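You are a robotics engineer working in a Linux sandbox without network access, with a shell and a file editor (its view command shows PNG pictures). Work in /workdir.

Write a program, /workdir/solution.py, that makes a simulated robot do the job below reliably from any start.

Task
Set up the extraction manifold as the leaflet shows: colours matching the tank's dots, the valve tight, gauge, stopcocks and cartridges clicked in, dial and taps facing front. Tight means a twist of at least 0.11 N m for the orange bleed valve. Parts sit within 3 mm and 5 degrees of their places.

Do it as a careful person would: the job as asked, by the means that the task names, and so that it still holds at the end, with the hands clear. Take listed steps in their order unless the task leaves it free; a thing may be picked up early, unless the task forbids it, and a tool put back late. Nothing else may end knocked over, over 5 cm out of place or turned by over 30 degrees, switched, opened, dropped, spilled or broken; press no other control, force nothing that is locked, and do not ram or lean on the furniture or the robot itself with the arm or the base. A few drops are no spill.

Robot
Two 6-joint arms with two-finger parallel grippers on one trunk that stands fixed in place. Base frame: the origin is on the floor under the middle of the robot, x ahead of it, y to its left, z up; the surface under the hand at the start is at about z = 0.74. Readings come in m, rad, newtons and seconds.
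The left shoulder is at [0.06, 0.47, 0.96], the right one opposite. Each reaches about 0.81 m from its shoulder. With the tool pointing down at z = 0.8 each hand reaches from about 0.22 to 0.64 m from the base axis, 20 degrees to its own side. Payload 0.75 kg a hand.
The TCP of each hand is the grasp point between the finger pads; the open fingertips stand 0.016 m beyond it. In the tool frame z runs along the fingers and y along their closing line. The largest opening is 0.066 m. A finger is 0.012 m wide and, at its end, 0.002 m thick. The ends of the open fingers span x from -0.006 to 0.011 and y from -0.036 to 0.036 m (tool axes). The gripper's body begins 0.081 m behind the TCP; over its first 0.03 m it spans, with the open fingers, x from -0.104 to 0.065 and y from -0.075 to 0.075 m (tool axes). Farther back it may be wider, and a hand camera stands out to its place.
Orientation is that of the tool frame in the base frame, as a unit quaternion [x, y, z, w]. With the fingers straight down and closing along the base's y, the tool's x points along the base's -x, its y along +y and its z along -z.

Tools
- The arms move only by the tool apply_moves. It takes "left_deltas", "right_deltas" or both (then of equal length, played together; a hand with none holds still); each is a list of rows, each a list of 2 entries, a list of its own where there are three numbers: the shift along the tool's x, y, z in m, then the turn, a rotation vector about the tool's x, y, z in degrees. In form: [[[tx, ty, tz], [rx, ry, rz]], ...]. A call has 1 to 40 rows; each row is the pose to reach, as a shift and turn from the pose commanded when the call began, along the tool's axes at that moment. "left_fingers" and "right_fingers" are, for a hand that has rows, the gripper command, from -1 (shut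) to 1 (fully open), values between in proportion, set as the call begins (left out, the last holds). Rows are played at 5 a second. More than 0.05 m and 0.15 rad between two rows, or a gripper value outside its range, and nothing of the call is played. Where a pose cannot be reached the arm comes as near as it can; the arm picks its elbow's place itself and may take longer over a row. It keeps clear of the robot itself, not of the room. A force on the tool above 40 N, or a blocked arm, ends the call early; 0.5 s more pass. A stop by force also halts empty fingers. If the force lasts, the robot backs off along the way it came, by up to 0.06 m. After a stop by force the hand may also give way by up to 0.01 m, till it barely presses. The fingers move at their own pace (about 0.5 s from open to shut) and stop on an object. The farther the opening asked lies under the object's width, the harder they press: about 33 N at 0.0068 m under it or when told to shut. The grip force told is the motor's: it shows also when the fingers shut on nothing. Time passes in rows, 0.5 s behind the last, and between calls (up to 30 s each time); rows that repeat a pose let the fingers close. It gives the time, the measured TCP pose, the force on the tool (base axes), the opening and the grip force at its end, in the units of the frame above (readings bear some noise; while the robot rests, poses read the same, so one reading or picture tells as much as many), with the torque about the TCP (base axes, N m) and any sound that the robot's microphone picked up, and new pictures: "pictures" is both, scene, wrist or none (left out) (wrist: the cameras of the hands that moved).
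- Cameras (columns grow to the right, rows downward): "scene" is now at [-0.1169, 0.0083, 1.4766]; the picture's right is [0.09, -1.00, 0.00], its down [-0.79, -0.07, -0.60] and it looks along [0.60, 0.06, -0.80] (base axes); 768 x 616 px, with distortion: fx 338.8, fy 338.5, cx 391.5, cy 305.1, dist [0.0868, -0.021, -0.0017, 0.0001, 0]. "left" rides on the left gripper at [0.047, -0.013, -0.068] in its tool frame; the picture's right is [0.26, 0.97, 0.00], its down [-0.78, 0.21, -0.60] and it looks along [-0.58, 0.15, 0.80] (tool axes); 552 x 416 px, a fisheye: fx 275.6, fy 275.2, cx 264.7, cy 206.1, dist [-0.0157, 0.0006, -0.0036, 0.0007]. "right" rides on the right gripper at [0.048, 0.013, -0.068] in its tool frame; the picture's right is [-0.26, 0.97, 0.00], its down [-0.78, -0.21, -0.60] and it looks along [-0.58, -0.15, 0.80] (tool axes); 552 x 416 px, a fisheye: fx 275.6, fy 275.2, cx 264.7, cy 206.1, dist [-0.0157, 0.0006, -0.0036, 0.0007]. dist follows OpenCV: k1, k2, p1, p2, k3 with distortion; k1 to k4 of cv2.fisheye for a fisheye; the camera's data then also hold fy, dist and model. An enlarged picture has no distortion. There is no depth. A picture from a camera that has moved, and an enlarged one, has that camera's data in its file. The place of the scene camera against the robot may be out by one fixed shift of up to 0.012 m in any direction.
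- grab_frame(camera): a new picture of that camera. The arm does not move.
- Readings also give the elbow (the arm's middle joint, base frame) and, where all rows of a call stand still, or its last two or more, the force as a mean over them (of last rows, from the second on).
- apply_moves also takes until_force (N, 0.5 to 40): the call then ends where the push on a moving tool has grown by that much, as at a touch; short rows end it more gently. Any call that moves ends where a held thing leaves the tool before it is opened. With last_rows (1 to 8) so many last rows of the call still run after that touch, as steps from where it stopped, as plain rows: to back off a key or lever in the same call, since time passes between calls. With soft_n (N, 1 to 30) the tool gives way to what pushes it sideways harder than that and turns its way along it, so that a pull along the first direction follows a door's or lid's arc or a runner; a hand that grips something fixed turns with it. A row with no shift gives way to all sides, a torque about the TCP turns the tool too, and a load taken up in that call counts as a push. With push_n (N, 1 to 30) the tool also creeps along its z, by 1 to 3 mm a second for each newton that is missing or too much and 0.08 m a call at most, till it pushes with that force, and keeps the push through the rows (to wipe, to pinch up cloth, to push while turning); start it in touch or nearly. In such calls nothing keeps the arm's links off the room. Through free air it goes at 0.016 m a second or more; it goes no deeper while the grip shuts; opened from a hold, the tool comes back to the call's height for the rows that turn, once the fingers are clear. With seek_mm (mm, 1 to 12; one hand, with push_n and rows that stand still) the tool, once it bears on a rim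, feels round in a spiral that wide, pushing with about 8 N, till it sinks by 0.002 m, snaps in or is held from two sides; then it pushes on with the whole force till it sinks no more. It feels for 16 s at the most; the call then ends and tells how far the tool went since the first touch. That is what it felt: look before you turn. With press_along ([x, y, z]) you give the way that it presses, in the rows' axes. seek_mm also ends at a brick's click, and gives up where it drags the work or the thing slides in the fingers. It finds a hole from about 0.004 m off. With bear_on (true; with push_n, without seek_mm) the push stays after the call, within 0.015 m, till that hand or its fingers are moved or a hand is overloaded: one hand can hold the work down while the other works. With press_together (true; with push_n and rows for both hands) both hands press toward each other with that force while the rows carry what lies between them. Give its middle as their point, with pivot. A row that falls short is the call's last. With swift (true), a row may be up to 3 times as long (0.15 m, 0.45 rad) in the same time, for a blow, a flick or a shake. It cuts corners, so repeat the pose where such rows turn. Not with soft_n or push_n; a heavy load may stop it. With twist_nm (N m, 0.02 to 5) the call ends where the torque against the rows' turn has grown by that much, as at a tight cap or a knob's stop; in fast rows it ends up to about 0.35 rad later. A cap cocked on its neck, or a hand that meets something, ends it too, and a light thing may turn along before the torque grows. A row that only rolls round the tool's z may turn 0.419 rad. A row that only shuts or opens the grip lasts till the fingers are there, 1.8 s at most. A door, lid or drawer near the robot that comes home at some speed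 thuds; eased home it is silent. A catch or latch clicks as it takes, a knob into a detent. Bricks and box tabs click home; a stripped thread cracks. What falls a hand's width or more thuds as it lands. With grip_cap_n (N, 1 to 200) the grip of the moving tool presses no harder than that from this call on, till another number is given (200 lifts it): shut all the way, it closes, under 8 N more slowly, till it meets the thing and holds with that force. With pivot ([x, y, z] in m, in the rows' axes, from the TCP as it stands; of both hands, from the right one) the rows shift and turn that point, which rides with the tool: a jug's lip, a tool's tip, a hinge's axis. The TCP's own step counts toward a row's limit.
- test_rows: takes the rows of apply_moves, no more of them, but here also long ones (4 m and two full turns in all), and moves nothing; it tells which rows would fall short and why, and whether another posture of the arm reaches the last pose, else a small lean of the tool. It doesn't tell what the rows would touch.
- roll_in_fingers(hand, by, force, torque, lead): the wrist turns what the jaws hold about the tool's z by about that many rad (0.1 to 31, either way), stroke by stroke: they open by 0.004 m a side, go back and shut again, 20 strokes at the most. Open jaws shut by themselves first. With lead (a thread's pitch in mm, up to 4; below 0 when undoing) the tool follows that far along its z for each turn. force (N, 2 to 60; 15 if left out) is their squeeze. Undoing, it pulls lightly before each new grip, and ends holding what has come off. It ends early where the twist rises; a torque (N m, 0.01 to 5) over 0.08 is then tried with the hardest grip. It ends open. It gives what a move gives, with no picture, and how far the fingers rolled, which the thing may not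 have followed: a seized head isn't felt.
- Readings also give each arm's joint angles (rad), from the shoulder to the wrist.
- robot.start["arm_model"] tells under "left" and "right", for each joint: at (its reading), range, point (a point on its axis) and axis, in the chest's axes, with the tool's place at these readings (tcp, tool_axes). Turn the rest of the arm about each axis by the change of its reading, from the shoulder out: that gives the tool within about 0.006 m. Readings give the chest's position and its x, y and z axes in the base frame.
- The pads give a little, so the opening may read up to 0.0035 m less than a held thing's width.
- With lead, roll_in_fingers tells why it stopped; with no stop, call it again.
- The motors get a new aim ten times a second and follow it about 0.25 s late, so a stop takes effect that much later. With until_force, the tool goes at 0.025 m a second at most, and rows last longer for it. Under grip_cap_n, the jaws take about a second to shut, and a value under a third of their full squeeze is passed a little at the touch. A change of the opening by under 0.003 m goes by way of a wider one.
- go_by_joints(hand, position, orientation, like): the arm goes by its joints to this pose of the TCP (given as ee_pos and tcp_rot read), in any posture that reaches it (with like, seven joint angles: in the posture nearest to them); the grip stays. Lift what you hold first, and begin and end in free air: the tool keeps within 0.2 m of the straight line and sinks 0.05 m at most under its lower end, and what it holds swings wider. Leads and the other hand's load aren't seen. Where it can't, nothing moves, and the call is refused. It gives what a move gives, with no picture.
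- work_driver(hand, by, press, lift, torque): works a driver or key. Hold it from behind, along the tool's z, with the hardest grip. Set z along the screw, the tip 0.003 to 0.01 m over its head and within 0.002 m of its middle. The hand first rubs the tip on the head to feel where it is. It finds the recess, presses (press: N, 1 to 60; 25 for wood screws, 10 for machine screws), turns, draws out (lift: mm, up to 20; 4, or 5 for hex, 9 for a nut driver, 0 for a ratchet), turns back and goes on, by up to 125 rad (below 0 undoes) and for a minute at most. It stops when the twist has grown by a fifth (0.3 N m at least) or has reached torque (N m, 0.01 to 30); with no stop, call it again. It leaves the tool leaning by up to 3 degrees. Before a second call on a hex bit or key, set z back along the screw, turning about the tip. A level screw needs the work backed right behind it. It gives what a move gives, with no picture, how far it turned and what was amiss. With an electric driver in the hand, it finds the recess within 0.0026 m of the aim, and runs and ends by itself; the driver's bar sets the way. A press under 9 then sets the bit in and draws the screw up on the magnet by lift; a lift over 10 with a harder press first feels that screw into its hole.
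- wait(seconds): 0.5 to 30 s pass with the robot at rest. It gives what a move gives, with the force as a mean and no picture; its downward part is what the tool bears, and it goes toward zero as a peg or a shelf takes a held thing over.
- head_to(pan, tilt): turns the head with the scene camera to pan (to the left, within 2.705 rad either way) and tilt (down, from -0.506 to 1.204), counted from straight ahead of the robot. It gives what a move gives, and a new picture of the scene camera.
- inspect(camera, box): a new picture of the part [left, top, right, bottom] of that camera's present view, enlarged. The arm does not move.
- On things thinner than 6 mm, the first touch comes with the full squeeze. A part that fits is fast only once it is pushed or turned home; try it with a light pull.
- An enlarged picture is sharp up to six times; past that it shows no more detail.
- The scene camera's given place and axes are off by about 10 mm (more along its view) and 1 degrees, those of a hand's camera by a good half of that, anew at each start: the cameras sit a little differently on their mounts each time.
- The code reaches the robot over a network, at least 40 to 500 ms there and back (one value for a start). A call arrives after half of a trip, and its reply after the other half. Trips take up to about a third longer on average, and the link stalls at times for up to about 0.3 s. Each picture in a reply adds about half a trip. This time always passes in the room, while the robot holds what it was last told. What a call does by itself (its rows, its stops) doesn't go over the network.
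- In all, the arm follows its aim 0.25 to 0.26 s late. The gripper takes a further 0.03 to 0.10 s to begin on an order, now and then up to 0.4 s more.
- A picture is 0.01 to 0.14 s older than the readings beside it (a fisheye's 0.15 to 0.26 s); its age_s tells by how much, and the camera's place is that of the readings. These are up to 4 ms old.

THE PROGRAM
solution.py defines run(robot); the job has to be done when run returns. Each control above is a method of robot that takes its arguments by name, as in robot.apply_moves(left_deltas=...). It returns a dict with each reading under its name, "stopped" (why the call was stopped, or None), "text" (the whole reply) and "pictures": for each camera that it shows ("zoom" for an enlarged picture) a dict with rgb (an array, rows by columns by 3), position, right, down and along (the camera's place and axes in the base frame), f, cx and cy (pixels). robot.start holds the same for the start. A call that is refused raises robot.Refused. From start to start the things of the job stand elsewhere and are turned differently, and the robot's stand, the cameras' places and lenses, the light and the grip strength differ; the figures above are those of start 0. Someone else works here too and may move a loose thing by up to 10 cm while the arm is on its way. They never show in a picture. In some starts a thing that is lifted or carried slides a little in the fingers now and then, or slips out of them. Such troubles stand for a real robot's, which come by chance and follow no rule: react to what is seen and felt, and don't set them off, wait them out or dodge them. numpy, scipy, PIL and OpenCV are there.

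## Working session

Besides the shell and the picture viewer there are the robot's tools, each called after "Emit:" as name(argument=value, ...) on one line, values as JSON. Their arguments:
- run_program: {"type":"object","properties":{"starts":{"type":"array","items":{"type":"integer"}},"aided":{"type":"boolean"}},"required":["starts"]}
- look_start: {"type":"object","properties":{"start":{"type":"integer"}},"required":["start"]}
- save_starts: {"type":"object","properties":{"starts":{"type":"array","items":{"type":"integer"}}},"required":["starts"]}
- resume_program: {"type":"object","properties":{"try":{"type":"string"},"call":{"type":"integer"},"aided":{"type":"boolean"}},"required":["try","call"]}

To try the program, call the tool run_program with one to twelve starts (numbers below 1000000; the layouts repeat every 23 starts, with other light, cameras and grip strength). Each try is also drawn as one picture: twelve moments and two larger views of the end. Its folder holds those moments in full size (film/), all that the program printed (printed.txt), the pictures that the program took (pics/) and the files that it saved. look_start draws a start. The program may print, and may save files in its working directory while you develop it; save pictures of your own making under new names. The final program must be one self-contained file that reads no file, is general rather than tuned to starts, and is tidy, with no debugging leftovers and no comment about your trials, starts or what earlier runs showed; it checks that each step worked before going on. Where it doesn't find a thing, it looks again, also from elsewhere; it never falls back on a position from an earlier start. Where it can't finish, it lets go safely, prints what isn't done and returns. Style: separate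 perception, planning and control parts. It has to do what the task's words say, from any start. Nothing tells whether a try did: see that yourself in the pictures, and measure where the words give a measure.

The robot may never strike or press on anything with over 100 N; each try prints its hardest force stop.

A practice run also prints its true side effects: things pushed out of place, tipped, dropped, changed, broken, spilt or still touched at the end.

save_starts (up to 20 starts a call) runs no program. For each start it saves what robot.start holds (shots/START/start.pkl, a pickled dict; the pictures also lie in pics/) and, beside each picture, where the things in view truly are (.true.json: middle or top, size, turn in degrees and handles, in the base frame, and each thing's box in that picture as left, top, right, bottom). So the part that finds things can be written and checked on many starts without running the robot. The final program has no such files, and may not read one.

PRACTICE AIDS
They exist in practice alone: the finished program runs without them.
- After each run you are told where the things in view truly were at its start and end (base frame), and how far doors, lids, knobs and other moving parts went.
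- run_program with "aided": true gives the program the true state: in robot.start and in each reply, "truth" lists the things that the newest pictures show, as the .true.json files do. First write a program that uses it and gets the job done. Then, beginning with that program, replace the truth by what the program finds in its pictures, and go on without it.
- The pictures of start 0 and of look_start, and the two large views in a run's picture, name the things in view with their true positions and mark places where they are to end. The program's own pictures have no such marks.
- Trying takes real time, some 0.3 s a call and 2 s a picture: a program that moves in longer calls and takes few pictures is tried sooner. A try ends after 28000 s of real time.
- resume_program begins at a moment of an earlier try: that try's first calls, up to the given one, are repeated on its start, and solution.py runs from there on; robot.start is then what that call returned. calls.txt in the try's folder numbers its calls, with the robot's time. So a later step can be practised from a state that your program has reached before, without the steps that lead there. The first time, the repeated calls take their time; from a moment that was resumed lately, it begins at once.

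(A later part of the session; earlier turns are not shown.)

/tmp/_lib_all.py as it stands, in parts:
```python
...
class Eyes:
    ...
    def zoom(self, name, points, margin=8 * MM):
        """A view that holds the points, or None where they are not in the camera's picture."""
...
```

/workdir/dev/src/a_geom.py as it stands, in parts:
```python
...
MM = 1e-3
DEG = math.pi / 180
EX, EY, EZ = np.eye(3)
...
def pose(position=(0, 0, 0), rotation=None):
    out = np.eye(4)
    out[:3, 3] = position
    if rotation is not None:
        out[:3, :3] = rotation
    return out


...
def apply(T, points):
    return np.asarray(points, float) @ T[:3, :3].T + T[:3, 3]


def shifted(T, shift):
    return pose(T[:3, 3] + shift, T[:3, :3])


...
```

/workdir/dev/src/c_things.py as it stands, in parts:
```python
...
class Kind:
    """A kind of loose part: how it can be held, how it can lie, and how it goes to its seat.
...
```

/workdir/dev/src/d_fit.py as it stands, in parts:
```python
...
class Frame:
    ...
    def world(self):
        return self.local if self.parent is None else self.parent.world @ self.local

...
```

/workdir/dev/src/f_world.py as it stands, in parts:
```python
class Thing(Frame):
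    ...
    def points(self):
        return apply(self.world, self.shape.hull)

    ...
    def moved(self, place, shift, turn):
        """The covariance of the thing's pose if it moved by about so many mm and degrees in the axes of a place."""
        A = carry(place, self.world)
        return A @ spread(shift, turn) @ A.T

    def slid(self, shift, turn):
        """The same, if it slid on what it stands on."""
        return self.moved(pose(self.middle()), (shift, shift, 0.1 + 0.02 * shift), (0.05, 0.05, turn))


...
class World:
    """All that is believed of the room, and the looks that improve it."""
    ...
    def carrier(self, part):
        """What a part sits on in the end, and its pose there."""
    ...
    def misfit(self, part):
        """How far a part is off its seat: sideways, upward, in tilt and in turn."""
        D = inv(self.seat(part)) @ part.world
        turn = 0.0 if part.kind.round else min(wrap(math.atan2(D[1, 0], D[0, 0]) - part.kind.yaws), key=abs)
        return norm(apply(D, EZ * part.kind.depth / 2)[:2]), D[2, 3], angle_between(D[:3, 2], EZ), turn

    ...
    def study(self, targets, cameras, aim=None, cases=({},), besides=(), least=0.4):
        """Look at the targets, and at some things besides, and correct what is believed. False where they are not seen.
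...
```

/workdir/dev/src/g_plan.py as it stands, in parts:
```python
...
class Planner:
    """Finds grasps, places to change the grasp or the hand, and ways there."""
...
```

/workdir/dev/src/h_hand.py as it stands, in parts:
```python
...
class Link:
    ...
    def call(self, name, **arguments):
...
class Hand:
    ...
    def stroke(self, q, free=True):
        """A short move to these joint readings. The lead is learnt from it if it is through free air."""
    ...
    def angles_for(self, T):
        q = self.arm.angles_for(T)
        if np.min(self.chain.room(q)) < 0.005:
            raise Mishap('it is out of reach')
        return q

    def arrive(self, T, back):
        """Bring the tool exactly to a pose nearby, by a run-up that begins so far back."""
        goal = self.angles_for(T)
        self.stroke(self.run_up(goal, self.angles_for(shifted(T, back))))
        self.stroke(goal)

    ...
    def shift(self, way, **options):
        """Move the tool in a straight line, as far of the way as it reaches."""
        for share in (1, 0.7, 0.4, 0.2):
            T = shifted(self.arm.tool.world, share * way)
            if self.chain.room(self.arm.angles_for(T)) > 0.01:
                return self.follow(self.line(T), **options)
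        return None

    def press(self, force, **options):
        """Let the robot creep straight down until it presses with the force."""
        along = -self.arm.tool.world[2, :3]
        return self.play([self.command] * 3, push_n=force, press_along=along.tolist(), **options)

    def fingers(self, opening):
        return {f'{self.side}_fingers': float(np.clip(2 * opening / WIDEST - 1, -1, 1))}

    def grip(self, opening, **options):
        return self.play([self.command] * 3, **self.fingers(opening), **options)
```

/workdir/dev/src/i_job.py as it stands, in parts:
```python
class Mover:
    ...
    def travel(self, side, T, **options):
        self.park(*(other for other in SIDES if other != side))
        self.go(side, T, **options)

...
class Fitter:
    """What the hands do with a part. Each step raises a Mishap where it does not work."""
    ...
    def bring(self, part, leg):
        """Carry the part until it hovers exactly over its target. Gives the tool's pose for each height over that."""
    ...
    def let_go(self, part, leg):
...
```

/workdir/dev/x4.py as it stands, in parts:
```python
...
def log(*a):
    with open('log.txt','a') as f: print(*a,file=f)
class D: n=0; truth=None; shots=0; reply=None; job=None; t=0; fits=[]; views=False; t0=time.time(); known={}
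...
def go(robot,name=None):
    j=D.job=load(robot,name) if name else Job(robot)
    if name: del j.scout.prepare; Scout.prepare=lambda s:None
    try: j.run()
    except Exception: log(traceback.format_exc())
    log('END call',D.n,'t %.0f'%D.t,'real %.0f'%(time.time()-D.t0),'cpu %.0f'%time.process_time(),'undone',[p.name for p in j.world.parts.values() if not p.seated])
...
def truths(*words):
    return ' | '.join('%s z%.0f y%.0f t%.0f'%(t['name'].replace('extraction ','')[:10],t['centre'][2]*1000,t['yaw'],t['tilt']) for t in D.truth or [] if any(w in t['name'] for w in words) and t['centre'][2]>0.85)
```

```bash
cd /workdir; ls runs | tail -22; for d in runs/038_*; do echo $d; grep -E '^   C|^PLAN.*cartridge|hover' $d/log.txt | tail -62 | cut -c1-230; done | head -110
```

```text
029_start1
029_start3
029_start6
030_start1
030_start3
030_start6
031_start3
032_start3
032_start5
032_start6
033_start0
033_start11
033_start2
033_start4
033_start5
033_start8
034_start11
035_start0
036_start0
037_start0
038_start10
038_start3
runs/038_start10
  hover call 76 [ 0.  -0.2  4.1 -0.3  0.2  0.2] inhand [ -2.8  -4.4  -1.   -4.2   1.9 -13.5] w 20.9 calls 12
  hover call 104 [-0.2  0.1 11.  -0.3 -0.2  0.1] inhand [-0.3 -0.5  1.1  0.1  0.1 -0.3] w 21.6 calls 13
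  hover call 149 [-0.  -0.   3.8 -0.1  0.  -0.2] inhand [ 1.8  1.  -1.8  0.3 -1.2 -0.1] w 11.2 calls 6
  hover call 201 [ 0.4 -0.1 10.5  0.2 -0.4 -0. ] inhand [-0.4  1.4  0.5 -0.2  1.1 -1. ] w 10.9 calls 11
  hover call 228 [-0.1  0.2 10.3 -0.  -0.1 -0.2] inhand [ 0.2 -0.2 -0.2  0.5 -0.9 -0. ] w 11.1 calls 13
  hover call 250 [ 0.4 -0.1 12.  -0.  -0.4  0. ] inhand [-3.9 -2.7 -0.6  2.1  1.   0.8] w 11.0 calls 9
  hover call 276 [ 0.1  0.5 10.2  0.  -0.1  0. ] inhand [-0.9 -0.8  0.2  1.  -0.4  0.2] w 11.0 calls 13
PLAN call 281 red cartridge right final h 42 lean 50 pick 50@90 put 50@45 gap 7.0  0.1s
  hover call 302 [-0.3 -0.2 11.1 -0.1 -0.   0.1] inhand [ 0.6  1.   1.  -0.3 -0.6 -0.1] w 14.2 calls 13
   C down [0.2 0.4 4.2] | s-1 [ 0.6 -0.3 -0.2] | s-3 [ 0.9 -0.5 -1.8] SNAP => red stopco z879 y-53 t0 | red cartri z923 y-134 t0
   C up [0.2 0.2 4.5] POP => red stopco z885 y-53 t0 | red cartri z930 y-134 t0
   C down [ 1.1 -0.3  3.4] | p2 [ 0.6 -0.8 -0.2] | p3 [ 0.7 -0.8 -1.7] | p4 [ 0.8 -0.8 -1.7] | p6 [ 1.2 -0.5 -1.8] => red stopco z878 y-53 t0 | red cartri z923 y-134 t1
   C up [ 0.9 -0.8  4.6] => red stopco z885 y-53 t1 | red cartri z930 y-134 t1
   C down [ 0.5 -0.5  3.4] | s-1 [ 0.7 -1.  -0. ] | s-3 [ 0.6 -0.7 -0.3] | s-5 [ 0.9  0.2 -0.5] | s-7 [ 0.7  0.1 -1.7] => red stopco z879 y-52 t1 | red cartri z923 y-134 t1
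   C up [ 0.5 -0.1  3.7] => red stopco z885 y-53 t1 | red cartri z929 y-134 t1
   C down [ 1.1 -0.9  3.6] | p2 [ 0.8 -0.8  1.4] | p3 [ 1.  -1.  -0.8] | p4 [ 1.2 -0.6 -2.1] | p6 [ 1.5 -0.4 -2.1] => red stopco z878 y-53 t0 | red cartri z923 y-134 t1
   C up [ 1.  -0.8  3.6] => red stopco z884 y-53 t1 | red cartri z928 y-134 t1
   C down [ 0.9 -0.8  3.1] | s-1 [ 1.1 -0.4 -0.3] | s-3 [ 1.1  0.  -0.6] | s-5 [ 1.4 -0.1 -0.9] | s-7 [ 1.1 -0.3 -1.4] => red stopco z878 y-52 t1 | red cartri z923 y-134 t1
   C up [ 0.6 -0.4  4.4] => red stopco z886 y-53 t1 | red cartri z931 y-135 t1
   C down [-0.3  0.2  5.1] | p2 [ 0.9 -0.5  3.4] | p3 [ 0.2 -0.8 -0.4] | p4 [ 0.8 -0.7 -0.5] | p6 [ 1.2 -0.4 -1.7] => red stopco z878 y-52 t1 | red cartri z923 y-134 t1
   C  => red stopco z878 y-52 t0 | red cartri z923 y-134 t0
PLAN call 352 yellow cartridge right final h 19 lean 60 pick 60@90 put 60@1 gap 7.0  1.3s
PLAN call 375 yellow cartridge right final h 18 lean 30 pick 30@30 put 30@46 gap 7.0  1.3s
PLAN call 397 yellow cartridge right to [0.38 0.  ] tilt 0 h 18 lean 10 pick 10@-75 put 10@60 gap 7.0  9.2s
PLAN call 419 yellow cartridge right final h 18 lean 30 pick 30@30 put 30@46 gap 7.0  7.6s
PLAN call 441 yellow cartridge right to [0.38 0.  ] tilt 0 h 18 lean 10 pick 10@-255 put 10@60 gap 7.0  8.3s
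PLAN call 463 green cartridge right final h 42 lean 30 pick 30@-15 put 29@31 gap 7.0  0.1s
PLAN call 494 green cartridge right final h 42 lean 32 pick 9@-0 put 31@76 held  0.1s
  hover call 507 [-0.2 -0.4 10.5 -0.4  0.   0. ] inhand [-0.9  0.2 -0.8  0.6  2.1 -0. ] w 14.1 calls 13
   C cap [-0.3 -0.   7.8] | down [ 0.3 -0.   2.3] POP | s-1 [0.5 0.4 0.3] SNAP => green stop z879 y-89 t1 | green cart z923 y0 t1
   C up [-0.1 -0.3  4.4] => green stop z883 y-89 t1 | green cart z928 y0 t1
   C down [ 0.5 -0.1  4.2] | p2 [ 0.5 -0.1  1.9] | p3 [0.6 0.4 1.4] | p4 [0.6 0.9 0.2] | p6 [1.2 1.7 0.4] => green stop z878 y-90 t1 | green cart z923 y-1 t0
   C up [0.1 0.1 3.9] => green stop z883 y-90 t1 | green cart z927 y-1 t1
   C down [-0.1  0.2  2.2] | s-1 [-0.2  0.4  0.7] | s-3 [-0.1  0.4  0.1] | s-5 [ 0.5  1.4 -0.1] | s-7 [ 0.6  1.6 -0.2] => green stop z878 y-90 t1 | green cart z923 y-2 t1
   C up [-0.5  0.4  2.7] => green stop z882 y-90 t0 | green cart z926 y-2 t0
   C down [0.  0.3 3. ] | p2 [0.3 0.6 0.3] | p3 [ 0.4  1.2 -0.5] | p4 [ 0.5  1.5 -0.6] | p6 [ 0.8  1.8 -1. ] => green stop z878 y-91 t1 | green cart z923 y-3 t1
   C up [-0.4  0.1  5.7] => green stop z885 y-91 t0 | green cart z930 y-2 t0
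   C down [-0.3  0.7  2. ] | s-1 [-0.2  0.7  0.2] | s-3 [ 0.5  1.4 -1.2] | s-5 [ 0.7  1.6 -1.1] | s-7 [ 0.7  1.6 -1.3] => green stop z878 y-91 t1 | green cart z923 y-2 t1
   C up [-0.6  0.2  0.8] => green stop z881 y-91 t1 | green cart z926 y-2 t1
   C down [-0.7  0.6  1.8] | p2 [-0.1  1.1 -0.5] | p3 [ 0.6  2.1 -2.3] | p4 [ 0.8  2.5 -2.5] | p6 [ 1.   2.7 -2.6] => green stop z878 y-91 t1 | green cart z923 y-3 t1
   C  => green stop z878 y-92 t0 | green cart z923 y-3 t0
PLAN call 557 blue cartridge right final h 18 lean 20 pick 20@30 put 20@46 gap 7.0  1.8s
PLAN call 579 blue cartridge right final h 18 lean 20 pick 20@-30 put 20@46 gap 7.0  1.8s
PLAN call 600 blue cartridge right final h 18 lean 20 pick 20@-270 put 20@46 gap 7.0  1.3s
PLAN call 621 blue cartridge right final h 18 lean 20 pick 20@-90 put 20@46 gap 7.0  0.9s
PLAN call 642 blue cartridge right final h 18 lean 20 pick 20@-0 put 20@46 gap 7.0  2.3s
PLAN call 663 yellow cartridge right final h 18 lean 40 pick 40@-60 put 40@31 gap 7.0  0.6s
PLAN call 684 yellow cartridge right final h 18 lean 30 pick 30@-45 put 30@31 gap 7.0  1.1s
PLAN call 705 yellow cartridge right final h 18 lean 40 pick 40@-60 put 40@31 gap 7.0  8.1s
PLAN call 726 yellow cartridge right to [0.38 0.  ] tilt 0 h 18 lean 10 pick 10@-210 put 10@60 gap 7.0  7.6s
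PLAN call 747 yellow cartridge right to [0.38 0.  ] tilt 0 h 18 lean 10 pick 10@-150 put 10@60 gap 7.0  7.4s
PLAN call 768 blue cartridge right final h 18 lean 20 pick 20@60 put 20@45 gap 7.0  2.0s
PLAN call 789 blue cartridge right final h 18 lean 20 pick 20@-60 put 20@45 gap 7.0  1.6s
PLAN call 810 blue cartridge right final h 18 lean 20 pick 20@-255 put 20@45 gap 7.0  0.9s
PLAN call 831 blue cartridge right final h 18 lean 20 pick 20@-105 put 20@45 gap 7.0  0.7s
PLAN call 852 blue cartridge right final h 18 lean 20 pick 20@-180 put 20@45 gap 7.0  0.8s
runs/038_start3
  hover call 73 [-0.2  0.4  9.8 -0.1 -0.1 -0. ] inhand [-0.3 -0.6  0.8 -1.1 -0.2 -0.9] w 21.3 calls 13
  hover call 99 [-0.3  0.2 10.8  0.1  0.2 -0.1] inhand [ 1.6  0.1 -1.4  0.5 -3.6  4.2] w 11.3 calls 11
  hover call 121 [-0.3 -0.4  9.3 -0.1  0.3 -0.1] inhand [-1.6 -0.9  1.3  2.3 -0.5  2.6] w 11.0 calls 9
  hover call 143 [-0.2 -0.   9.6 -0.2  0.   0.3] inhand [ 1.  -0.5 -1.8 -0.3 -3.8 -0.7] w 10.8 calls 9
  hover call 167 [-0.2 -0.1 10.7  0.1 -0.1  0. ] inhand [ 1.7 -0.1 -1.3 -1.  -3.9 -0.2] w 11.0 calls 11
PLAN call 172 red cartridge right final h 42 lean 30 pick 30@-255 put 30@48 gap 7.0  0.2s
  hover call 191 [-0.4 -0.1 10.2 -0.1 -0.  -0. ] inhand [-0.  -0.   0.2 -1.2 -0.1  0. ] w 14.4 calls 11
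   C down [-0.   0.3  1.9] | s-1 [-0.1  0.3  0.4] SNAP => red stopco z879 y-88 t0 | red cartri z923 y-148 t2
   C up [-0.2 -0.   4.5] POP => red stopco z882 y-88 t1 | red cartri z927 y-148 t1
   C down [0.2 0.2 1.7] | p2 [0.1 0.5 0.4] | p3 [0.  0.5 0.4] | p4 [0.2 0.7 0.3] | p6 [0.3 0.8 0.3] => red stopco z878 y-88 t1 | red cartri z923 y-148 t1
   C up [0.  0.3 3.9] => red stopco z882 y-88 t1 | red cartri z926 y-148 t0
   C down [0.2 0.6 1.9] | s-1 [0.5 0.7 1.2] | s-3 [0.4 0.9 0.5] | s-5 [0.9 1.3 0.4] | s-7 [1.3 1.3 0.7] => red stopco z878 y-88 t0 | red cartri z923 y-148 t0
   C up [0.2 0.5 4.1] => red stopco z882 y-88 t1 | red cartri z927 y-148 t1
   C down [-0.   0.6  1.6] | p2 [0.2 0.7 0.4] | p3 [0.2 0.6 0.4] | p4 [0.2 0.7 0.4] | p6 [0.2 0.6 0.4] => red stopco z878 y-88 t0 | red cartri z923 y-148 t1
   C up [-0.4 -0.1  4. ] => red stopco z882 y-88 t0 | red cartri z926 y-148 t0
   C down [-0.6  0.   1.7] | s-1 [0.3 0.5 0.4] | s-3 [0.3 0.6 0.4] | s-5 [0.6 1.4 0.6] | s-7 [0.8 1.5 0.6] => red stopco z878 y-88 t0 | red cartri z923 y-147 t0
   C up [ 0.4 -0.1  6.3] => red stopco z884 y-88 t1 | red cartri z929 y-147 t1
   C down [-0.2  0.2  4.2] | p2 [-0.2  0.6  0.5] | p3 [0.1 0.9 0.4] | p4 [0.2 0.9 0.4] | p6 [0.6 1.2 0.5] => red stopco z878 y-88 t0 | red cartri z923 y-147 t0
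   C  => red stopco z878 y-88 t0 | red cartri z923 y-147 t0
PLAN call 240 yellow cartridge right final h 18 lean 20 pick 20@-255 put 20@46 gap 7.0  1.1s
PLAN call 263 yellow cartridge right final h 18 lean 20 pick 20@45 put 20@46 gap 7.0  0.9s
PLAN call 285 yellow cartridge right final h 18 lean 20 pick 20@-90 put 20@46 gap 7.0  0.8s
PLAN call 307 yellow cartridge right final h 18 lean 20 pick 20@15 put 20@46 gap 7.0  1.4s
PLAN call 329 yellow cartridge right final h 18 lean 20 pick 20@90 put 20@46 gap 7.0  1.9s
PLAN call 351 green cartridge right final h 42 lean 20 pick 20@-15 put 19@32 gap 7.0  0.1s
  hover call 367 [-0.  -0.2 10.9 -0.2  0.2 -0.2] inhand [-0.5  0.5 -0.3  1.   1.5 -0. ] w 14.4 calls 9
   C cap [-0.2 -0.3  9.3] | down [-0.8  0.2  1. ] | s-1 [ 0.  -0.2  0.5] SNAP => green stop z879 y-89 t0 | green cart z923 y-44 t0
   C up [-0.3 -0.2  0.9] POP => green stop z882 y-89 t0 | green cart z927 y-44 t0
   C down [0.9 0.3 5.2] | p2 [1.5 0.8 3.1] | p3 [ 2.   1.4 -0.2] | p4 [ 2.4  1.7 -0.4] | p6 [ 3.   1.9 -0.4] => green stop z879 y-91 t4 | green cart z923 y-45 t4
   C up [0.1 0.6 3.3] => green stop z882 y-92 t1 | green cart z927 y-46 t1
   C down [-0.2  0.4  2.8] | s-1 [0.  0.7 0.1] | s-3 [ 0.   0.4 -0.6] | s-5 [ 1.3  1.2 -1.3] | s-7 [ 1.1  1.1 -2.2] => green stop z879 y-92 t2 | green cart z923 y-47 t2
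   C up [-0.   0.3  3.2] => green stop z885 y-92 t0 | green cart z930 y-47 t0
   C down [-0.   0.2  2.5] | p2 [-0.4 -0.  -1.1] | p3 [ 0.8  1.1 -3.1] | p4 [ 1.3  1.5 -3.3] | p6 [ 1.3  1.6 -3.4] => green stop z879 y-92 t2 | green cart z923 y-47 t2
   C up [0.3 0.4 4. ] => green stop z887 y-92 t1 | green cart z931 y-47 t1
   C down [0.4 0.9 4.3] | s-1 [-0.4  0.1 -1.6] | s-3 [-0.5  0.  -2.5] | s-5 [ 0.2  0.6 -3.5] | s-7 [ 0.3  0.5 -3.6] => green stop z878 y-92 t1 | green cart z923 y-47 t1
   C up [ 0.1 -0.   3.8] => green stop z887 y-92 t0 | green cart z931 y-47 t0
   C down [-0.7  0.1  1. ] | p2 [-0.8  0.2 -2.4] | p3 [-0.4  0.5 -2.6] | p4 [ 0.2  0.9 -3.8] | p6 [ 0.5  1.  -3.9] => green stop z878 y-92 t1 | green cart z923 y-47 t1
   C  => green stop z878 y-92 t0 | green cart z923 y-47 t0
PLAN call 417 blue cartridge right final h 18 lean 20 pick 20@-45 put 20@46 gap 7.0  4.8s
PLAN call 439 blue cartridge right final h 18 lean 10 pick 10@60 put 10@61 gap 7.0  3.1s
PLAN call 460 blue cartridge right final h 18 lean 20 pick 20@-105 put 20@46 gap 7.0  2.6s
PLAN call 481 blue cartridge right final h 18 lean 20 pick 20@-255 put 20@46 gap 7.0  1.9s
PLAN call 502 blue cartridge right final h 18 lean 10 pick 10@0 put 10@61 gap 7.0  1.3s
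PLAN call 523 yellow cartridge right final h 18 lean 20 pick 20@-45 put 20@45 gap 7.0  0.4s
PLAN call 544 yellow cartridge right final h 18 lean 20 pick 20@-105 put 20@45 gap 7.0  1.5s
PLAN call 565 yellow cartridge right final h 18 lean 20 pick 20@0 put 20@45 gap 7.0  2.0s
PLAN call 586 yellow cartridge right final h 18 lean 20 pick 20@-45 put 20@45 gap 7.0  2.1s
PLAN call 607 yellow cartridge right final h 18 lean 20 pick 20@60 put 20@45 gap 7.0  2.4s
PLAN call 628 blue cartridge right final h 18 lean 10 pick 10@-195 put 10@61 gap 7.0  0.7s
PLAN call 649 blue cartridge right final h 18 lean 10 pick 10@-75 put 10@61 gap 7.0  4.2s
PLAN call 670 blue cartridge right final h 18 lean 10 pick 10@30 put 10@61 gap 7.0  3.4s
PLAN call 691 blue cartridge right final h 18 lean -0 pick 0@-135 put 0@-269 gap 7.0  2.2s
```

```bash
cd /workdir; for d in runs/037_start0 runs/036_start0; do echo $d; grep -vE '^  v[0-9]|^PLAN|^SEATED|FORCE' $d/log.txt | tail -48 | cut -c1-200; done
```

```text
runs/037_start0
   gripped green cartridge
    press 2 tool [ 1.2  1.2 -0.1] rot [ 0.5 -0.4 -0.1] []
    press 4 tool [ 1.3  1.4 -0. ] rot [ 0.6 -0.4  0. ] []
    press 6 tool [ 1.8  2.  -0.1] rot [ 0.8 -0.7 -0. ] []
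    green stop z878 y-86 t0 | green cart z923 y-102 t0
cock leg ('right', True, array([ 0.,  0., 25.]), 29.99999999999999)
   gripped green stopcock
    press 2 tool [ 0.6  0.9 -0.1] rot [ 0.4 -0.2 -0. ] []
    press 4 tool [ 0.8  0.8 -0.7] rot [ 0.5 -0.2 -0. ] []
    press 6 tool [ 0.9  1.  -0.6] rot [ 0.5 -0.3 -0. ] []
    green stop z878 y-84 t0 | green cart z923 y-101 t0
   gripped green cartridge
    twist tool [ 0.1 -0.4 -0. ] rot [-0.1 -0.1  7.9] []
    green stop z878 y-76 t0 | green cart z923 y-93 t0
Traceback (most recent call last):
  File "/workdir/dev/x4.py", line 126, in go
    try: j.run()
         ~~~~~^^
  File "/tmp/_lib_4164712276.py", line 2390, in run
    self.work()
    ~~~~~~~~~^^
  File "/tmp/_lib_4164712276.py", line 2384, in work
    self.install(part)
    ~~~~~~~~~~~~^^^^^^
  File "/workdir/dev/x4.py", line 9, in <lambda>
    old=getattr(cls,name); setattr(cls,name,lambda *a,**k:f(old,*a,**k)); return f
                                                          ~^^^^^^^^^^^^
  File "/workdir/dev/x4.py", line 101, in _
    dump(s,part.name.replace(' ','_')+'.pkl'); D.part=part; old(s,part); D.part=None
                                                            ~~~^^^^^^^^
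  File "/tmp/_lib_4164712276.py", line 2359, in install
    self.step(part)
    ~~~~~~~~~^^^^^^
  File "/workdir/dev/x4.py", line 9, in <lambda>
    old=getattr(cls,name); setattr(cls,name,lambda *a,**k:f(old,*a,**k)); return f
                                                          ~^^^^^^^^^^^^
  File "/workdir/dev/x4.py", line 104, in _
    try: return old(s,part)
                ~~~^^^^^^^^
  File "/tmp/_lib_4164712276.py", line 2332, in step
    fitter.place(part, leg)
    ~~~~~~~~~~~~^^^^^^^^^^^
  File "solution.py", line 36, in place
    if k=='green': raise Done
                   ^^^^^^^^^^
<run_path>.Done

END call 830 t 1418 real 940 cpu 700 undone ['green cartridge', 'blue cartridge']
runs/036_start0
    press 3 tip [-0.2  0.3 -0.5] tool [-0.7  0.  -0.5] F [16.8, 17.4, 5.4] ['snap'] t 1371.0
    press 10 tip [-0.1  0.6 -0.5] tool [-1.2 -0.3 -0.6] F [13.4, 11.9, 9.6] [] t 1372.3
   call 788 go_by_joints ['heard: pop']
    side 0.4 tip [0.2 0.9 1.8] tool [-1.   0.   1.7] F [-12.2, -11.8, -5.4] ['pop'] t 1373.2
    back tip [ 0.3  0.6 -0.7] tool [-0.9 -0.3 -0.8] F [15.2, 14.8, 7.8] [] t 1374.0
    press 1 tip [ 0.3  0.6 -0.6] tool [-0.9 -0.3 -0.7] F [8.7, 8.9, 3.2] [] t 1375.3
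    press 2 tip [ 0.3  0.8 -0.7] tool [-1.  -0.3 -0.8] F [-3.3, -3.8, 1.3] [] t 1376.5
    press 3 tip [ 0.7  1.1 -0.7] tool [-0.9 -0.3 -0.9] F [11.5, 9.9, 11.9] [] t 1377.8
    press 4 tip [ 0.7  1.3 -0.7] tool [-0.9 -0.2 -0.9] F [5.8, 4.8, 7.5] [] t 1379.0
    press 6 tip [ 1.1  1.7 -0.8] tool [-0.6  0.1 -1. ] F [11.2, 8.9, 12.6] [] t 1380.3
    press 8 tip [ 1.2  1.7 -1. ] tool [-0.7  0.2 -1.2] F [10.1, 8.6, 12.4] [] t 1381.5
    press 10 tip [ 1.2  1.7 -0.9] tool [-0.8 -0.  -1.2] F [11.4, 9.3, 14.8] [] t 1382.8
    press 10 tip [ 1.1  1.9 -0.9] tool [-1.  -0.  -1.2] F [5.7, 4.4, 12.9] [] t 1384.0
    red stopco z878 y-85 t0 | red cartri z923 y-135 t0 | yellow sto z878 y-87 t0 | yellow car z923 y-154 t0 | green stop z878 y-93 t0 | green cart z923 y-80 t0 | blue stopc z879 y-84 t0
Traceback (most recent call last):
  File "/workdir/dev/x4.py", line 126, in go
    try: j.run()
         ~~~~~^^
  File "/tmp/_lib_2898011399.py", line 2390, in run
    self.work()
    ~~~~~~~~~^^
  File "/tmp/_lib_2898011399.py", line 2384, in work
    self.install(part)
    ~~~~~~~~~~~~^^^^^^
  File "/workdir/dev/x4.py", line 9, in <lambda>
    old=getattr(cls,name); setattr(cls,name,lambda *a,**k:f(old,*a,**k)); return f
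                                                          ~^^^^^^^^^^^^
  File "/workdir/dev/x4.py", line 101, in _
    dump(s,part.name.replace(' ','_')+'.pkl'); D.part=part; old(s,part); D.part=None
                                                            ~~~^^^^^^^^
  File "/tmp/_lib_2898011399.py", line 2359, in install
    self.step(part)
    ~~~~~~~~~^^^^^^
  File "/workdir/dev/x4.py", line 9, in <lambda>
    old=getattr(cls,name); setattr(cls,name,lambda *a,**k:f(old,*a,**k)); return f
                                                          ~^^^^^^^^^^^^
  File "/workdir/dev/x4.py", line 104, in _
    try: return old(s,part)
                ~~~^^^^^^^^
  File "/tmp/_lib_2898011399.py", line 2326, in step
    fitter.place(part, leg)
    ~~~~~~~~~~~~^^^^^^^^^^^
  File "solution.py", line 31, in place
    if k=='green': raise Done
                   ^^^^^^^^^^
<run_path>.Done

END call 801 t 1388 real 977 cpu 747 undone ['green cartridge', 'blue cartridge']
```

```bash
cd /workdir; sed -n 1,60p dev/src/a_geom.py | grep -nE "^def |^[A-Z]" ; grep -A6 "^def leaning" dev/src/a_geom.py
cat > solution.py <<'EOF'
import sys; sys.path.insert(0,'/workdir/dev')
from x4 import *
old=Fitter.place
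Job.ORDER=('lid','stopcock','cartridge')
Fitter.HOVER=4*MM
st=World.study
World.study=lambda s,*a,**k: st(s,*a,**{**k,'least':0.3})
lg=Planner.leg
def leg(s,part):
    if part.kind.name=='cartridge':
        h=np.array([apply(g,FINGERTIP-EZ*Kind.DEPTH)[2] for g in part.kind.grasps])/MM
        part.kind.costs=np.where(h>35,0,9.)
    return lg(s,part)
Planner.leg=leg
class S: n=0
def place(s,part,leg):
    if not leg.final or part.kind.name!='cartridge': return old(s,part,leg)
    w=s.world; hand=s.hands[leg.side]; a=hand.arm; k=part.name.split()[0]; cock=w.carrier(part)[0]
    tool_at=s.bring(part,leg); S.T0=tool_at(0); out=[]; S.n+=1
    def say(tag,r):
        h=re.findall('heard: (.*)',r['text']); out.append('%s %s%s'%(tag,((a.tool.world-S.T0)[:3,3]/MM).round(1),' '+h[0].upper() if h else '')); return h[0] if h else ''
    def show():
        w.eyes.zoom(leg.side,np.vstack([cock.points(),part.points()]),5*MM)
        log('   C',' | '.join(out),'=>',truths(k)); out.clear()
    say('down',hand.stroke(hand.angles_for(tool_at(4*MM)),free=False)); show()
    G=a.tool.world.copy()
    say('open',hand.grip(leg.width+3*MM)); show()
    part.state=part.state.copy(); s.let_go(part,leg); show(); log('   misfit',np.round(np.array(w.misfit(part))/[MM,MM,DEG,DEG],1))
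    R=G[:3,:3]; tips=np.array([[-1.5,0,16],[8.5,0,16]])*MM; c=tips[np.argmin(tips@R[2])]
    top=apply(part.world,EZ*72*MM); T=pose(top-R@c,R); S.T0=T
    s.mover.travel(leg.side,shifted(T,EZ*15*MM),rest=1,**hand.fingers(15*MM))
    w.study([part],[leg.side],cases=[{part:part.slid(0.3,1)}])
    top=apply(part.world,EZ*72*MM); T=pose(top-R@c,R); S.T0=T
    hand.arrive(shifted(T,EZ*3*MM),EZ*10*MM); say('over',D.reply)
    if S.n%2:
        for d in (0,-2,-4,-6,-8):
            if 'snap' in say('s%d'%d,hand.stroke(hand.angles_for(shifted(T,EZ*d*MM)),free=False)): break
    else:
        for f in (2,3,5,8):
            if 'snap' in say('p%d'%f,hand.press(f)): break
    show()
    say('off',hand.stroke(hand.angles_for(shifted(T,EZ*10*MM)),free=False)); hand.shift(EZ*10*MM-R[:,2]*20*MM,rest=1); show()
    part.fast=True
    w.study([part],[leg.side,'scene'],cases=[{part:part.moved(part.world,2,3)}])
    if S.n==4:
        log('REPAIR TEST'); S.T0=G=part.world@leg.grasp
        s.mover.travel(leg.side,shifted(G,-R[:,2]*35*MM),rest=1,**hand.fingers(28*MM))
        hand.arrive(G,-R[:,2]*35*MM); say('at',D.reply); say('grip',hand.grip(0)); show()
        for cycle in range(2):
            say('up',hand.stroke(hand.angles_for(shifted(G,EZ*20*MM)),free=False)); show()
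            w.eyes.link.call('wait',seconds=3)
            hand.arrive(shifted(G,EZ*9*MM),EZ*10*MM); say('hover',D.reply)
            for d in (4,1.5,-1,-3,-5):
                if 'snap' in say('s%d'%d,hand.stroke(hand.angles_for(shifted(G,EZ*d*MM)),free=False)): break
            else: say('p6',hand.press(6))
            show()
        say('open',hand.grip(28*MM)); hand.shift(-R[:,2]*35*MM,rest=1); show()
Fitter.place=place
def run(robot):
    go(robot)
EOF
```

```text
3:The parts of this file: geometry, shapes, perception, planning, control, and the job itself.
4:Lengths are in metres and angles in radians; a pose is a 4 x 4 matrix.
20:MM = 1e-3
21:DEG = math.pi / 180
22:EX, EY, EZ = np.eye(3)
25:def unit(v):
30:def norm(v):
34:def wrap(angle):
38:def angle_between(a, b):
42:def skew(v):
46:def rot(vector):
51:def rotvec(matrix):
55:def rot_x(a):
60:def rot_y(a):
def leaning(heading, lean):
    """The tool's axes when it points down but leans so that its fingers go toward the heading."""
    return rot_z(heading) @ rot_y(-lean) @ np.diag([-1.0, 1, -1])


class Chain:
    """Kinematics of one arm. Joints: waist, shoulder, elbow, forearm roll, wrist pitch, wrist roll."""
```

Emit:
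run_program(starts=[3,6], aided=true)

```text
start 3: the program ran to its end; ended at 422 s after 364 calls; force stops 0; side effects: none; picture: runs/039_start3/film.png
truly, at the start (base frame, m): white tube rack middle [0.323, 0.237, 0.794], turned 58.0 degrees; cream manifold lid middle [0.528, 0.265, 0.772], turned -89.0 degrees; red collection tube middle [0.533, -0.447, 0.787], turned -90.0 degrees; yellow collection tube middle [0.533, -0.339, 0.787], turned -90.0 degrees; green collection tube middle [0.533, -0.501, 0.787], turned -90.0 degrees; blue collection tube middle [0.533, -0.393, 0.787], turned -90.0 degrees; red stopcock middle [0.339, -0.386, 0.765], turned -67.0 degrees; red extraction cartridge middle [0.473, -0.501, 0.786], turned -90.0 degrees; yellow stopcock middle [0.354, -0.501, 0.766], turned -90.0 degrees; yellow extraction cartridge middle [0.473, -0.447, 0.786], turned -90.0 degrees; green stopcock middle [0.354, -0.339, 0.766], turned -90.0 degrees; green extraction cartridge middle [0.473, -0.393, 0.786], turned -90.0 degrees; blue stopcock middle [0.354, -0.447, 0.766], turned -90.0 degrees; blue extraction cartridge middle [0.473, -0.339, 0.786], turned -90.0 degrees; vacuum gauge middle [0.414, -0.474, 0.78], turned -90.0 degrees; orange bleed valve middle [0.398, -0.379, 0.765], turned -127.0 degrees
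truly, at the end (base frame, m): white tube rack middle [0.323, 0.237, 0.794], turned 58.0 degrees; cream manifold lid middle [0.485, -0.09, 0.868], turned -91.0 degrees; red collection tube middle [0.533, -0.447, 0.787], turned -90.0 degrees; yellow collection tube middle [0.533, -0.339, 0.787], turned -90.0 degrees; green collection tube middle [0.533, -0.501, 0.787], turned -90.0 degrees; blue collection tube middle [0.533, -0.393, 0.787], turned -90.0 degrees; red stopcock middle [0.482, -0.008, 0.879], turned -88.0 degrees; red extraction cartridge middle [0.486, -0.008, 0.923], turned -147.0 degrees; yellow stopcock middle [0.482, -0.049, 0.878], turned -91.0 degrees; yellow extraction cartridge middle [0.486, -0.049, 0.923], turned -76.0 degrees; green stopcock middle [0.481, -0.131, 0.879], turned -91.0 degrees; green extraction cartridge middle [0.485, -0.131, 0.923], turned -44.0 degrees; blue stopcock middle [0.48, -0.171, 0.878], turned -97.0 degrees; blue extraction cartridge middle [0.484, -0.172, 0.923], turned -51.0 degrees; vacuum gauge middle [0.414, -0.474, 0.78], turned -90.0 degrees; orange bleed valve middle [0.398, -0.379, 0.765], turned -127.0 degrees
Not done: valve, gauge, rack, red tube, yellow tube, green tube, blue tube

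start 6: the program ran to its end; ended at 606 s after 491 calls; force stops 0; side effects: none; picture: runs/039_start6/film.png
truly, at the start (base frame, m): white tube rack middle [0.3, 0.316, 0.793], turned 97.0 degrees; cream manifold lid middle [0.54, 0.455, 0.772], turned 68.0 degrees; red collection tube middle [0.532, -0.299, 0.787], turned -91.0 degrees; yellow collection tube middle [0.535, -0.191, 0.787], turned -91.0 degrees; green collection tube middle [0.531, -0.353, 0.787], turned -91.0 degrees; blue collection tube middle [0.534, -0.245, 0.787], turned -91.0 degrees; red stopcock middle [0.355, -0.24, 0.766], turned -91.0 degrees; red extraction cartridge middle [0.471, -0.351, 0.786], turned -91.0 degrees; yellow stopcock middle [0.352, -0.348, 0.766], turned -91.0 degrees; yellow extraction cartridge middle [0.473, -0.297, 0.786], turned -91.0 degrees; green stopcock middle [0.356, -0.186, 0.766], turned -91.0 degrees; green extraction cartridge middle [0.474, -0.243, 0.786], turned -91.0 degrees; blue stopcock middle [0.352, -0.314, 0.765], turned -20.0 degrees; blue extraction cartridge middle [0.475, -0.189, 0.786], turned -91.0 degrees; vacuum gauge middle [0.413, -0.323, 0.78], turned -91.0 degrees; orange bleed valve middle [0.416, -0.215, 0.765], turned -91.0 degrees
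truly, at the end (base frame, m): white tube rack middle [0.3, 0.316, 0.793], turned 97.0 degrees; cream manifold lid middle [0.486, 0.061, 0.868], turned -90.0 degrees; red collection tube middle [0.533, -0.299, 0.787], turned -91.0 degrees; yellow collection tube middle [0.535, -0.191, 0.787], turned -91.0 degrees; green collection tube middle [0.531, -0.353, 0.787], turned -91.0 degrees; blue collection tube middle [0.534, -0.245, 0.787], turned -91.0 degrees; red stopcock middle [0.482, 0.143, 0.878], turned -89.0 degrees; red extraction cartridge middle [0.486, 0.143, 0.923], turned -150.0 degrees; yellow stopcock middle [0.482, 0.102, 0.878], turned -91.0 degrees; yellow extraction cartridge middle [0.486, 0.101, 0.923], turned -122.0 degrees; green stopcock middle [0.482, 0.02, 0.878], turned -93.0 degrees; green extraction cartridge middle [0.486, 0.02, 0.923], turned -38.0 degrees; blue stopcock middle [0.482, -0.021, 0.878], turned -90.0 degrees; blue extraction cartridge middle [0.486, -0.021, 0.923], turned -45.0 degrees; vacuum gauge middle [0.413, -0.323, 0.78], turned -91.0 degrees; orange bleed valve middle [0.416, -0.215, 0.765], turned -91.0 degrees
yellow stopcock: it is out of reach
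yellow stopcock: it did not stay where it was put
red stopcock: it did not stay where it was put
Not done: valve, gauge, rack, red tube, yellow tube, green tube, blue tube
```

```bash
cd /workdir; for d in runs/039_*; do echo $d; grep -E '^   C|^PLAN.*cartridge|misfit  *\[|REPAIR|pop|^SEATED.*stopcock' $d/log.txt | cut -c1-200; done | head -120
```

```text
runs/039_start3
SEATED call 108 t 153 real 213 red stopcock misfit 0.1 -0.1 0.2 2.4 [0.482, -0.007, 0.879] -88.0 0
SEATED call 130 t 180 real 246 yellow stopcock misfit 0.1 0.2 0.2 -0.1 [0.482, -0.048, 0.879] -91.0 0
SEATED call 152 t 206 real 284 green stopcock misfit 0.1 -0.2 1.0 -0.4 [0.481, -0.13, 0.879] -91.0 0
SEATED call 176 t 235 real 321 blue stopcock misfit 0.0 -0.4 1.0 1.4 [0.48, -0.172, 0.879] -89.0 0
PLAN call 176 red cartridge right final h 42 lean 30 pick 30@-255 put 30@48 gap 7.0  0.2s
   C down [0.  0.2 3.5] => red stopco z879 y-88 t0 | red cartri z925 y-147 t0
   C open [0.2 0.5 3.8] => red stopco z879 y-88 t0 | red cartri z924 y-147 t0
   C  => red stopco z879 y-88 t0 | red cartri z924 y-147 t0
   misfit [0.2 1.1 0.6 0. ]
   C over [0.2 0.1 3.3] | s0 [ 0.7  0.1 -0.2] SNAP => red stopco z879 y-88 t0 | red cartri z923 y-147 t0
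   C off [ 0.5 -0.6  9. ] => red stopco z879 y-88 t0 | red cartri z923 y-147 t0
PLAN call 217 yellow cartridge right final h 42 lean 20 pick 20@30 put 20@45 gap 7.0  0.1s
   C down [-0.4  0.1  5.5] => yellow sto z879 y-91 t0 | yellow car z929 y-75 t3
   call 236 apply_moves ['heard: pop']
   C open [0.5 0.2 6.2] POP => yellow sto z878 y-91 t0 | yellow car z924 y-76 t0
   C  => yellow sto z878 y-91 t0 | yellow car z924 y-76 t0
   misfit [0.3 1.5 0.3 0. ]
   C over [0.3 0.1 2.7] | p2 [-0.  -0.3  0.5] | p3 [ 0.2  0.1 -1.1] SNAP => yellow sto z878 y-91 t0 | yellow car z923 y-76 t1
   C off [-0.4  0.1 10.4] => yellow sto z878 y-91 t0 | yellow car z923 y-76 t0
PLAN call 254 green cartridge right final h 42 lean 20 pick 20@-15 put 19@30 gap 7.0  0.1s
   C down [0.2 0.  3.9] => green stop z879 y-91 t0 | green cart z924 y-46 t2
   C open [0.2 0.1 3.5] => green stop z879 y-91 t0 | green cart z924 y-44 t0
   C  => green stop z879 y-91 t0 | green cart z924 y-44 t0
   misfit [0.2 1.  0.7 0. ]
   C over [0.4 0.5 3.8] | s0 [ 0.3 -0.3 -0.5] SNAP => green stop z879 y-91 t0 | green cart z923 y-44 t0
   C off [-0.6  1.  10.4] => green stop z879 y-91 t0 | green cart z923 y-44 t0
PLAN call 290 blue cartridge right final h 42 lean 20 pick 20@-0 put 19@47 gap 7.0  0.1s
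   call 311 go_by_joints ['heard: pop']
   C down [0.3 0.5 4.3] POP => blue stopc z879 y-89 t2 | blue cartr z927 y-44 t2
   C open [ 0.1 -0.1  3.2] => blue stopc z878 y-90 t0 | blue cartr z924 y-44 t0
   C  => blue stopc z878 y-90 t0 | blue cartr z924 y-44 t0
   misfit [0.4 1.  0.8 0. ]
   C over [-0.4  0.3  3.4] | p2 [ 0.2  0.4 -0.7] SNAP => blue stopc z879 y-90 t1 | blue cartr z923 y-44 t1
   C off [ 0.3 -0.2 10. ] => blue stopc z878 y-90 t0 | blue cartr z923 y-44 t0
REPAIR TEST
   C at [-0.  -0.3 -0. ] | grip [ 0.1  0.3 -2.1] => blue stopc z879 y-95 t2 | blue cartr z924 y-49 t2
   C up [-0.2  0.3 19.7] => blue stopc z902 y-95 t3 | blue cartr z946 y-49 t3
   C hover [ 0.5 -0.3  8.9] | s4 [-0.1 -0.5  3.2] | s1 [-0.3 -0.4  0.6] | s-1 [ 0.1  0.3 -1.4] | s-3 [ 0.7  0.  -2. ] | s-5 [ 0.8  0.7 -3. ] | p6 [ 1.6  1.5 -3. ] => blue stopc z878 y-96 t1 | blue car
   C up [-0.1  0.6 20. ] => blue stopc z902 y-97 t1 | blue cartr z946 y-51 t1
   C hover [-0.1 -0.3  9.2] | s4 [-0.   0.7  3.3] | s1 [0.1 0.5 0.7] | s-1 [ 0.1  0.3 -0.2] | s-3 [ 0.6  0.7 -1.4] | s-5 [ 0.5  0.6 -2.7] | p6 [ 0.7  0.8 -2.7] => blue stopc z878 y-97 t1 | blue cartr 
   C open [ 1.1  0.2 -3.1] => blue stopc z878 y-97 t0 | blue cartr z923 y-51 t0
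runs/039_start6
SEATED call 189 t 257 real 360 yellow stopcock misfit 0.1 -0.1 0.0 -0.5 [0.482, 0.101, 0.879] -91.0 0
SEATED call 212 t 293 real 403 green stopcock misfit 0.1 0.2 0.1 -2.2 [0.482, 0.02, 0.879] -93.0 0
SEATED call 234 t 321 real 443 blue stopcock misfit 0.0 -0.1 0.6 0.4 [0.482, -0.021, 0.879] -90.0 0
SEATED call 300 t 396 real 559 red stopcock misfit 0.1 -0.1 0.5 0.4 [0.482, 0.143, 0.879] -89.0 0
PLAN call 300 red cartridge right final h 43 lean 60 pick 60@-255 put 59@45 gap 7.0  0.1s
   call 319 go_by_joints ['heard: pop']
   C down [-0.1  0.4  5.2] => red stopco z879 y-89 t2 | red cartri z924 y-151 t1
   C open [ 0.  -0.   5.1] => red stopco z878 y-89 t0 | red cartri z924 y-150 t0
   C  => red stopco z878 y-89 t0 | red cartri z924 y-150 t0
   misfit [2.1 1.9 0.1 0. ]
   C over [ 0.2 -0.5  4.7] | s0 [-1.1  1.   0.2] SNAP => red stopco z879 y-89 t1 | red cartri z923 y-150 t1
   C off [-0.9  0.5 10. ] => red stopco z878 y-89 t0 | red cartri z923 y-150 t0
PLAN call 340 yellow cartridge right final h 42 lean 50 pick 50@90 put 50@59 gap 7.0  0.1s
   call 357 go_by_joints ['heard: pop']
   C down [0.6 0.  4.8] => yellow sto z879 y-91 t1 | yellow car z924 y-122 t2
   C open [-0.5 -0.5 -1. ] => yellow sto z878 y-91 t0 | yellow car z924 y-122 t0
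   C  => yellow sto z878 y-91 t0 | yellow car z924 y-122 t0
   misfit [0.3 1.2 0.3 0. ]
   C over [-0.3 -0.2  3.1] | p2 [ 1.   0.9 -0.8] SNAP => yellow sto z878 y-91 t1 | yellow car z923 y-122 t1
   C off [-0.5 -0.1  9.9] => yellow sto z878 y-91 t0 | yellow car z923 y-122 t0
PLAN call 380 green cartridge right final h 42 lean 30 pick 30@-15 put 30@43 gap 7.0  0.2s
   C down [ 0.9 -1.1  5.8] => green stop z879 y-93 t0 | green cart z929 y-36 t1
   C open [ 0.5 -1.   5.4] => green stop z879 y-93 t0 | green cart z924 y-38 t1
   C  => green stop z879 y-93 t0 | green cart z924 y-38 t0
   misfit [0.8 1.2 0.8 0. ]
   call 413 go_by_joints ['heard: snap, pop']
   C over [0.  0.4 2.9] | s0 [-0.4 -0.2  0.9] | s-2 [ 0.1  1.  -0.7] SNAP, POP => green stop z878 y-93 t0 | green cart z923 y-38 t0
   C off [-0.5 -0.5  9.9] => green stop z878 y-93 t0 | green cart z923 y-38 t0
PLAN call 419 blue cartridge right final h 42 lean 30 pick 30@-0 put 29@45 gap 7.0  0.1s
   C down [ 0.4 -0.3  4. ] => blue stopc z879 y-90 t0 | blue cartr z926 y-46 t4
   C open [0.6 0.1 3.5] => blue stopc z879 y-90 t0 | blue cartr z924 y-45 t0
   C  => blue stopc z879 y-90 t0 | blue cartr z924 y-45 t0
   misfit [0.3 1.6 0.7 0. ]
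   call 451 apply_moves ['heard: snap, pop']
   C over [ 0.5 -0.   3.3] | p2 [ 1.5  0.7 -1. ] SNAP, POP => blue stopc z879 y-90 t1 | blue cartr z923 y-45 t1
   C off [-0.4 -0.3  9.6] => blue stopc z878 y-90 t0 | blue cartr z923 y-45 t0
REPAIR TEST
   C at [-0.2 -0.6 -0.2] | grip [1.5 0.9 0.3] => blue stopc z879 y-90 t1 | blue cartr z923 y-45 t1
   C up [ 0.5  0.2 20.3] => blue stopc z899 y-90 t0 | blue cartr z944 y-45 t0
   C hover [0.1 0.1 8. ] | s4 [-0.2  0.7  3.9] | s1 [-0.3  0.3  0.5] | s-1 [-0.7 -0.7  0.1] | s-3 [ 0.8  1.1 -0.3] | s-5 [ 0.9  1.2 -0.6] | p6 [ 0.8  1.1 -0.5] => blue stopc z878 y-90 t0 | blue cartr 
   C up [ 0.2 -0.4 20.1] => blue stopc z900 y-90 t1 | blue cartr z944 y-45 t1
   C hover [-0.3 -0.1  9. ] | s4 [ 0.1 -0.2  2.4] | s1 [-0.4  0.1  2.2] | s-1 [ 0.2  0.1 -0.2] | s-3 [ 0.4  0.3 -0.2] | s-5 [ 1.   0.4 -0.2] | p6 [ 1.   0.4 -0.2] => blue stopc z878 y-90 t0 | blue car
   C open [1.3 0.9 0.5] => blue stopc z878 y-90 t0 | blue cartr z923 y-45 t0
```

```bash
cd /workdir; sed -n '/PLAN call 300/,/SEATED.*red cart/p' runs/039_start6/log.txt | cut -c1-200; sed -n '/PLAN call 340/,/SEATED.*yellow cart/p' runs/039_start6/log.txt | cut -c1-200 | head -12; sed -n 312,322p runs/039_start6/calls.txt | cut -c1-160
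```

```text
PLAN call 300 red cartridge right final h 43 lean 60 pick 60@-255 put 59@45 gap 7.0  0.1s
  v121 ok 1/1 r cartridge 84/133 tray 43/23 f80 s1.9 [ 0.   0.1  0.4 -0.1 -0.2 -0. ] err [ 0.3  0.4 -0.3] tilt 0/0
  v122 ok 1/1 r cartridge 74/74 f91 s1.4 [-0.1  2.2  0.6  1.7 -0.4  0. ] err [ 0.2  1.3 -0.1] tilt 0/2
  v123 ok 1/4 r+s cartridge 57/97,0/19 stopcock 83/29,0/0 f98 s3.5 [ 0.1 -1.9 -0.3 -1.7 -0.2  0.2] err [1.8 1.3 6.2] tilt 3/3 alt 0.47 0.46 0.46 0.53
  v125 ok 1/4 r+s cartridge 62/112,7/29 stopcock 83/36,0/0 f98 s1.8 [-0.1  0.1  0.   0.2  0.1 -0. ] err [2.4 0.8 5.5] tilt 1/1 alt 0.51 0.52 0.52 0.51
   call 319 go_by_joints ['heard: pop']
  hover call 320 [-0.2 -0.3  9.6 -0.   0.   0. ] inhand [ 0.5 -0.3  1.9 -0.  -0.7  0.4] w 14.1 calls 11
   C down [-0.1  0.4  5.2] => red stopco z879 y-89 t2 | red cartri z924 y-151 t1
   C open [ 0.  -0.   5.1] => red stopco z878 y-89 t0 | red cartri z924 y-150 t0
  v127 ok 1/1 r+s cartridge 77/144,91/56 stopcock 82/22,0/0 f75 s5.3 [-0.8 -1.1 -3.   0.2 -0.1  0.1] err [0.1 1.2 1.3] tilt 0/1
   C  => red stopco z878 y-89 t0 | red cartri z924 y-150 t0
   misfit [2.1 1.9 0.1 0. ]
  v129 ok 1/1 r cartridge 91/183 f50 s2.4 [ 0.   0.5  0.3  0.7  0.  -0. ] err [0.2 1.2 1.6] tilt 0/0
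   call 334 go_by_joints ['heard: snap']
   C over [ 0.2 -0.5  4.7] | s0 [-1.1  1.   0.2] SNAP => red stopco z879 y-89 t1 | red cartri z923 y-150 t1
   C off [-0.9  0.5 10. ] => red stopco z878 y-89 t0 | red cartri z923 y-150 t0
  v130 ok 1/1 r+s cartridge 89/177,100/4 f0 s0.8 [ 0.2 -1.  -1.  -0.2  0.1  0. ] err [-0.4  0.6  1.6] tilt 0/0
SEATED call 340 t 446 real 629 red cartridge misfit 2.9 1.1 0.5 0.0 [0.486, 0.143, 0.923] -150.0 0
PLAN call 340 yellow cartridge right final h 42 lean 50 pick 50@90 put 50@59 gap 7.0  0.1s
  v132 ok 1/1 r cartridge 97/138 tray 67/45 f100 s1.6 [-0.   0.1  0.3  0.  -0.3 -0.1] err [-0.6  0.6  0. ] tilt 0/0
  v133 ok 1/1 r cartridge 78/83 f88 s2.3 [1.1 1.8 0.1 1.4 0.7 0. ] err [-0.2  1.2 -0.1] tilt 1/1
  v134 ok 1/4 r+s cartridge 62/86,10/21 stopcock 83/29,90/31 f95 s2.8 [-0.  -0.9 -0.2 -0.9  0.1 -0. ] err [2.1 0.4 4.9] tilt 2/1 alt 0.51 0.47 0.51 0.48
  v136 ok 1/4 r+s cartridge 60/105,10/21 stopcock 91/33,83/24 f93 s2.4 [ 0.2  1.   0.2  1.3 -0.2  0. ] err [ 1.4 -0.   5.4] tilt 1/1 alt 0.52 0.50 0.48 0.52
   call 357 go_by_joints ['heard: pop']
  hover call 360 [ 0.3 -0.4 11.6 -0.1 -0.   0.2] inhand [-0.7  1.9  0.2  2.1  0.7  0. ] w 14.3 calls 13
   C down [0.6 0.  4.8] => yellow sto z879 y-91 t1 | yellow car z924 y-122 t2
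   C open [-0.5 -0.5 -1. ] => yellow sto z878 y-91 t0 | yellow car z924 y-122 t0
  v138 ok 2/2 r+s cartridge 94/170,95/60 stopcock 96/27,86/21 f91 s5.0 [ 0.   0.2  2.4  0.7 -0.3  0.1] err [0.5 1.4 0.8] tilt 0/0 alt 0.61 0.94
   C  => yellow sto z878 y-91 t0 | yellow car z924 y-122 t0
   misfit [0.3 1.2 0.3 0. ]
312 424.2 s go_by_joints
313 424.3 s inspect
314 424.5 s inspect
315 426.9 s go_by_joints
316 427.8 s go_by_joints
317 427.9 s inspect
318 428.1 s inspect
319 430.5 s go_by_joints
320 431.4 s go_by_joints
321 432.2 s go_by_joints
322 432.4 s inspect
```

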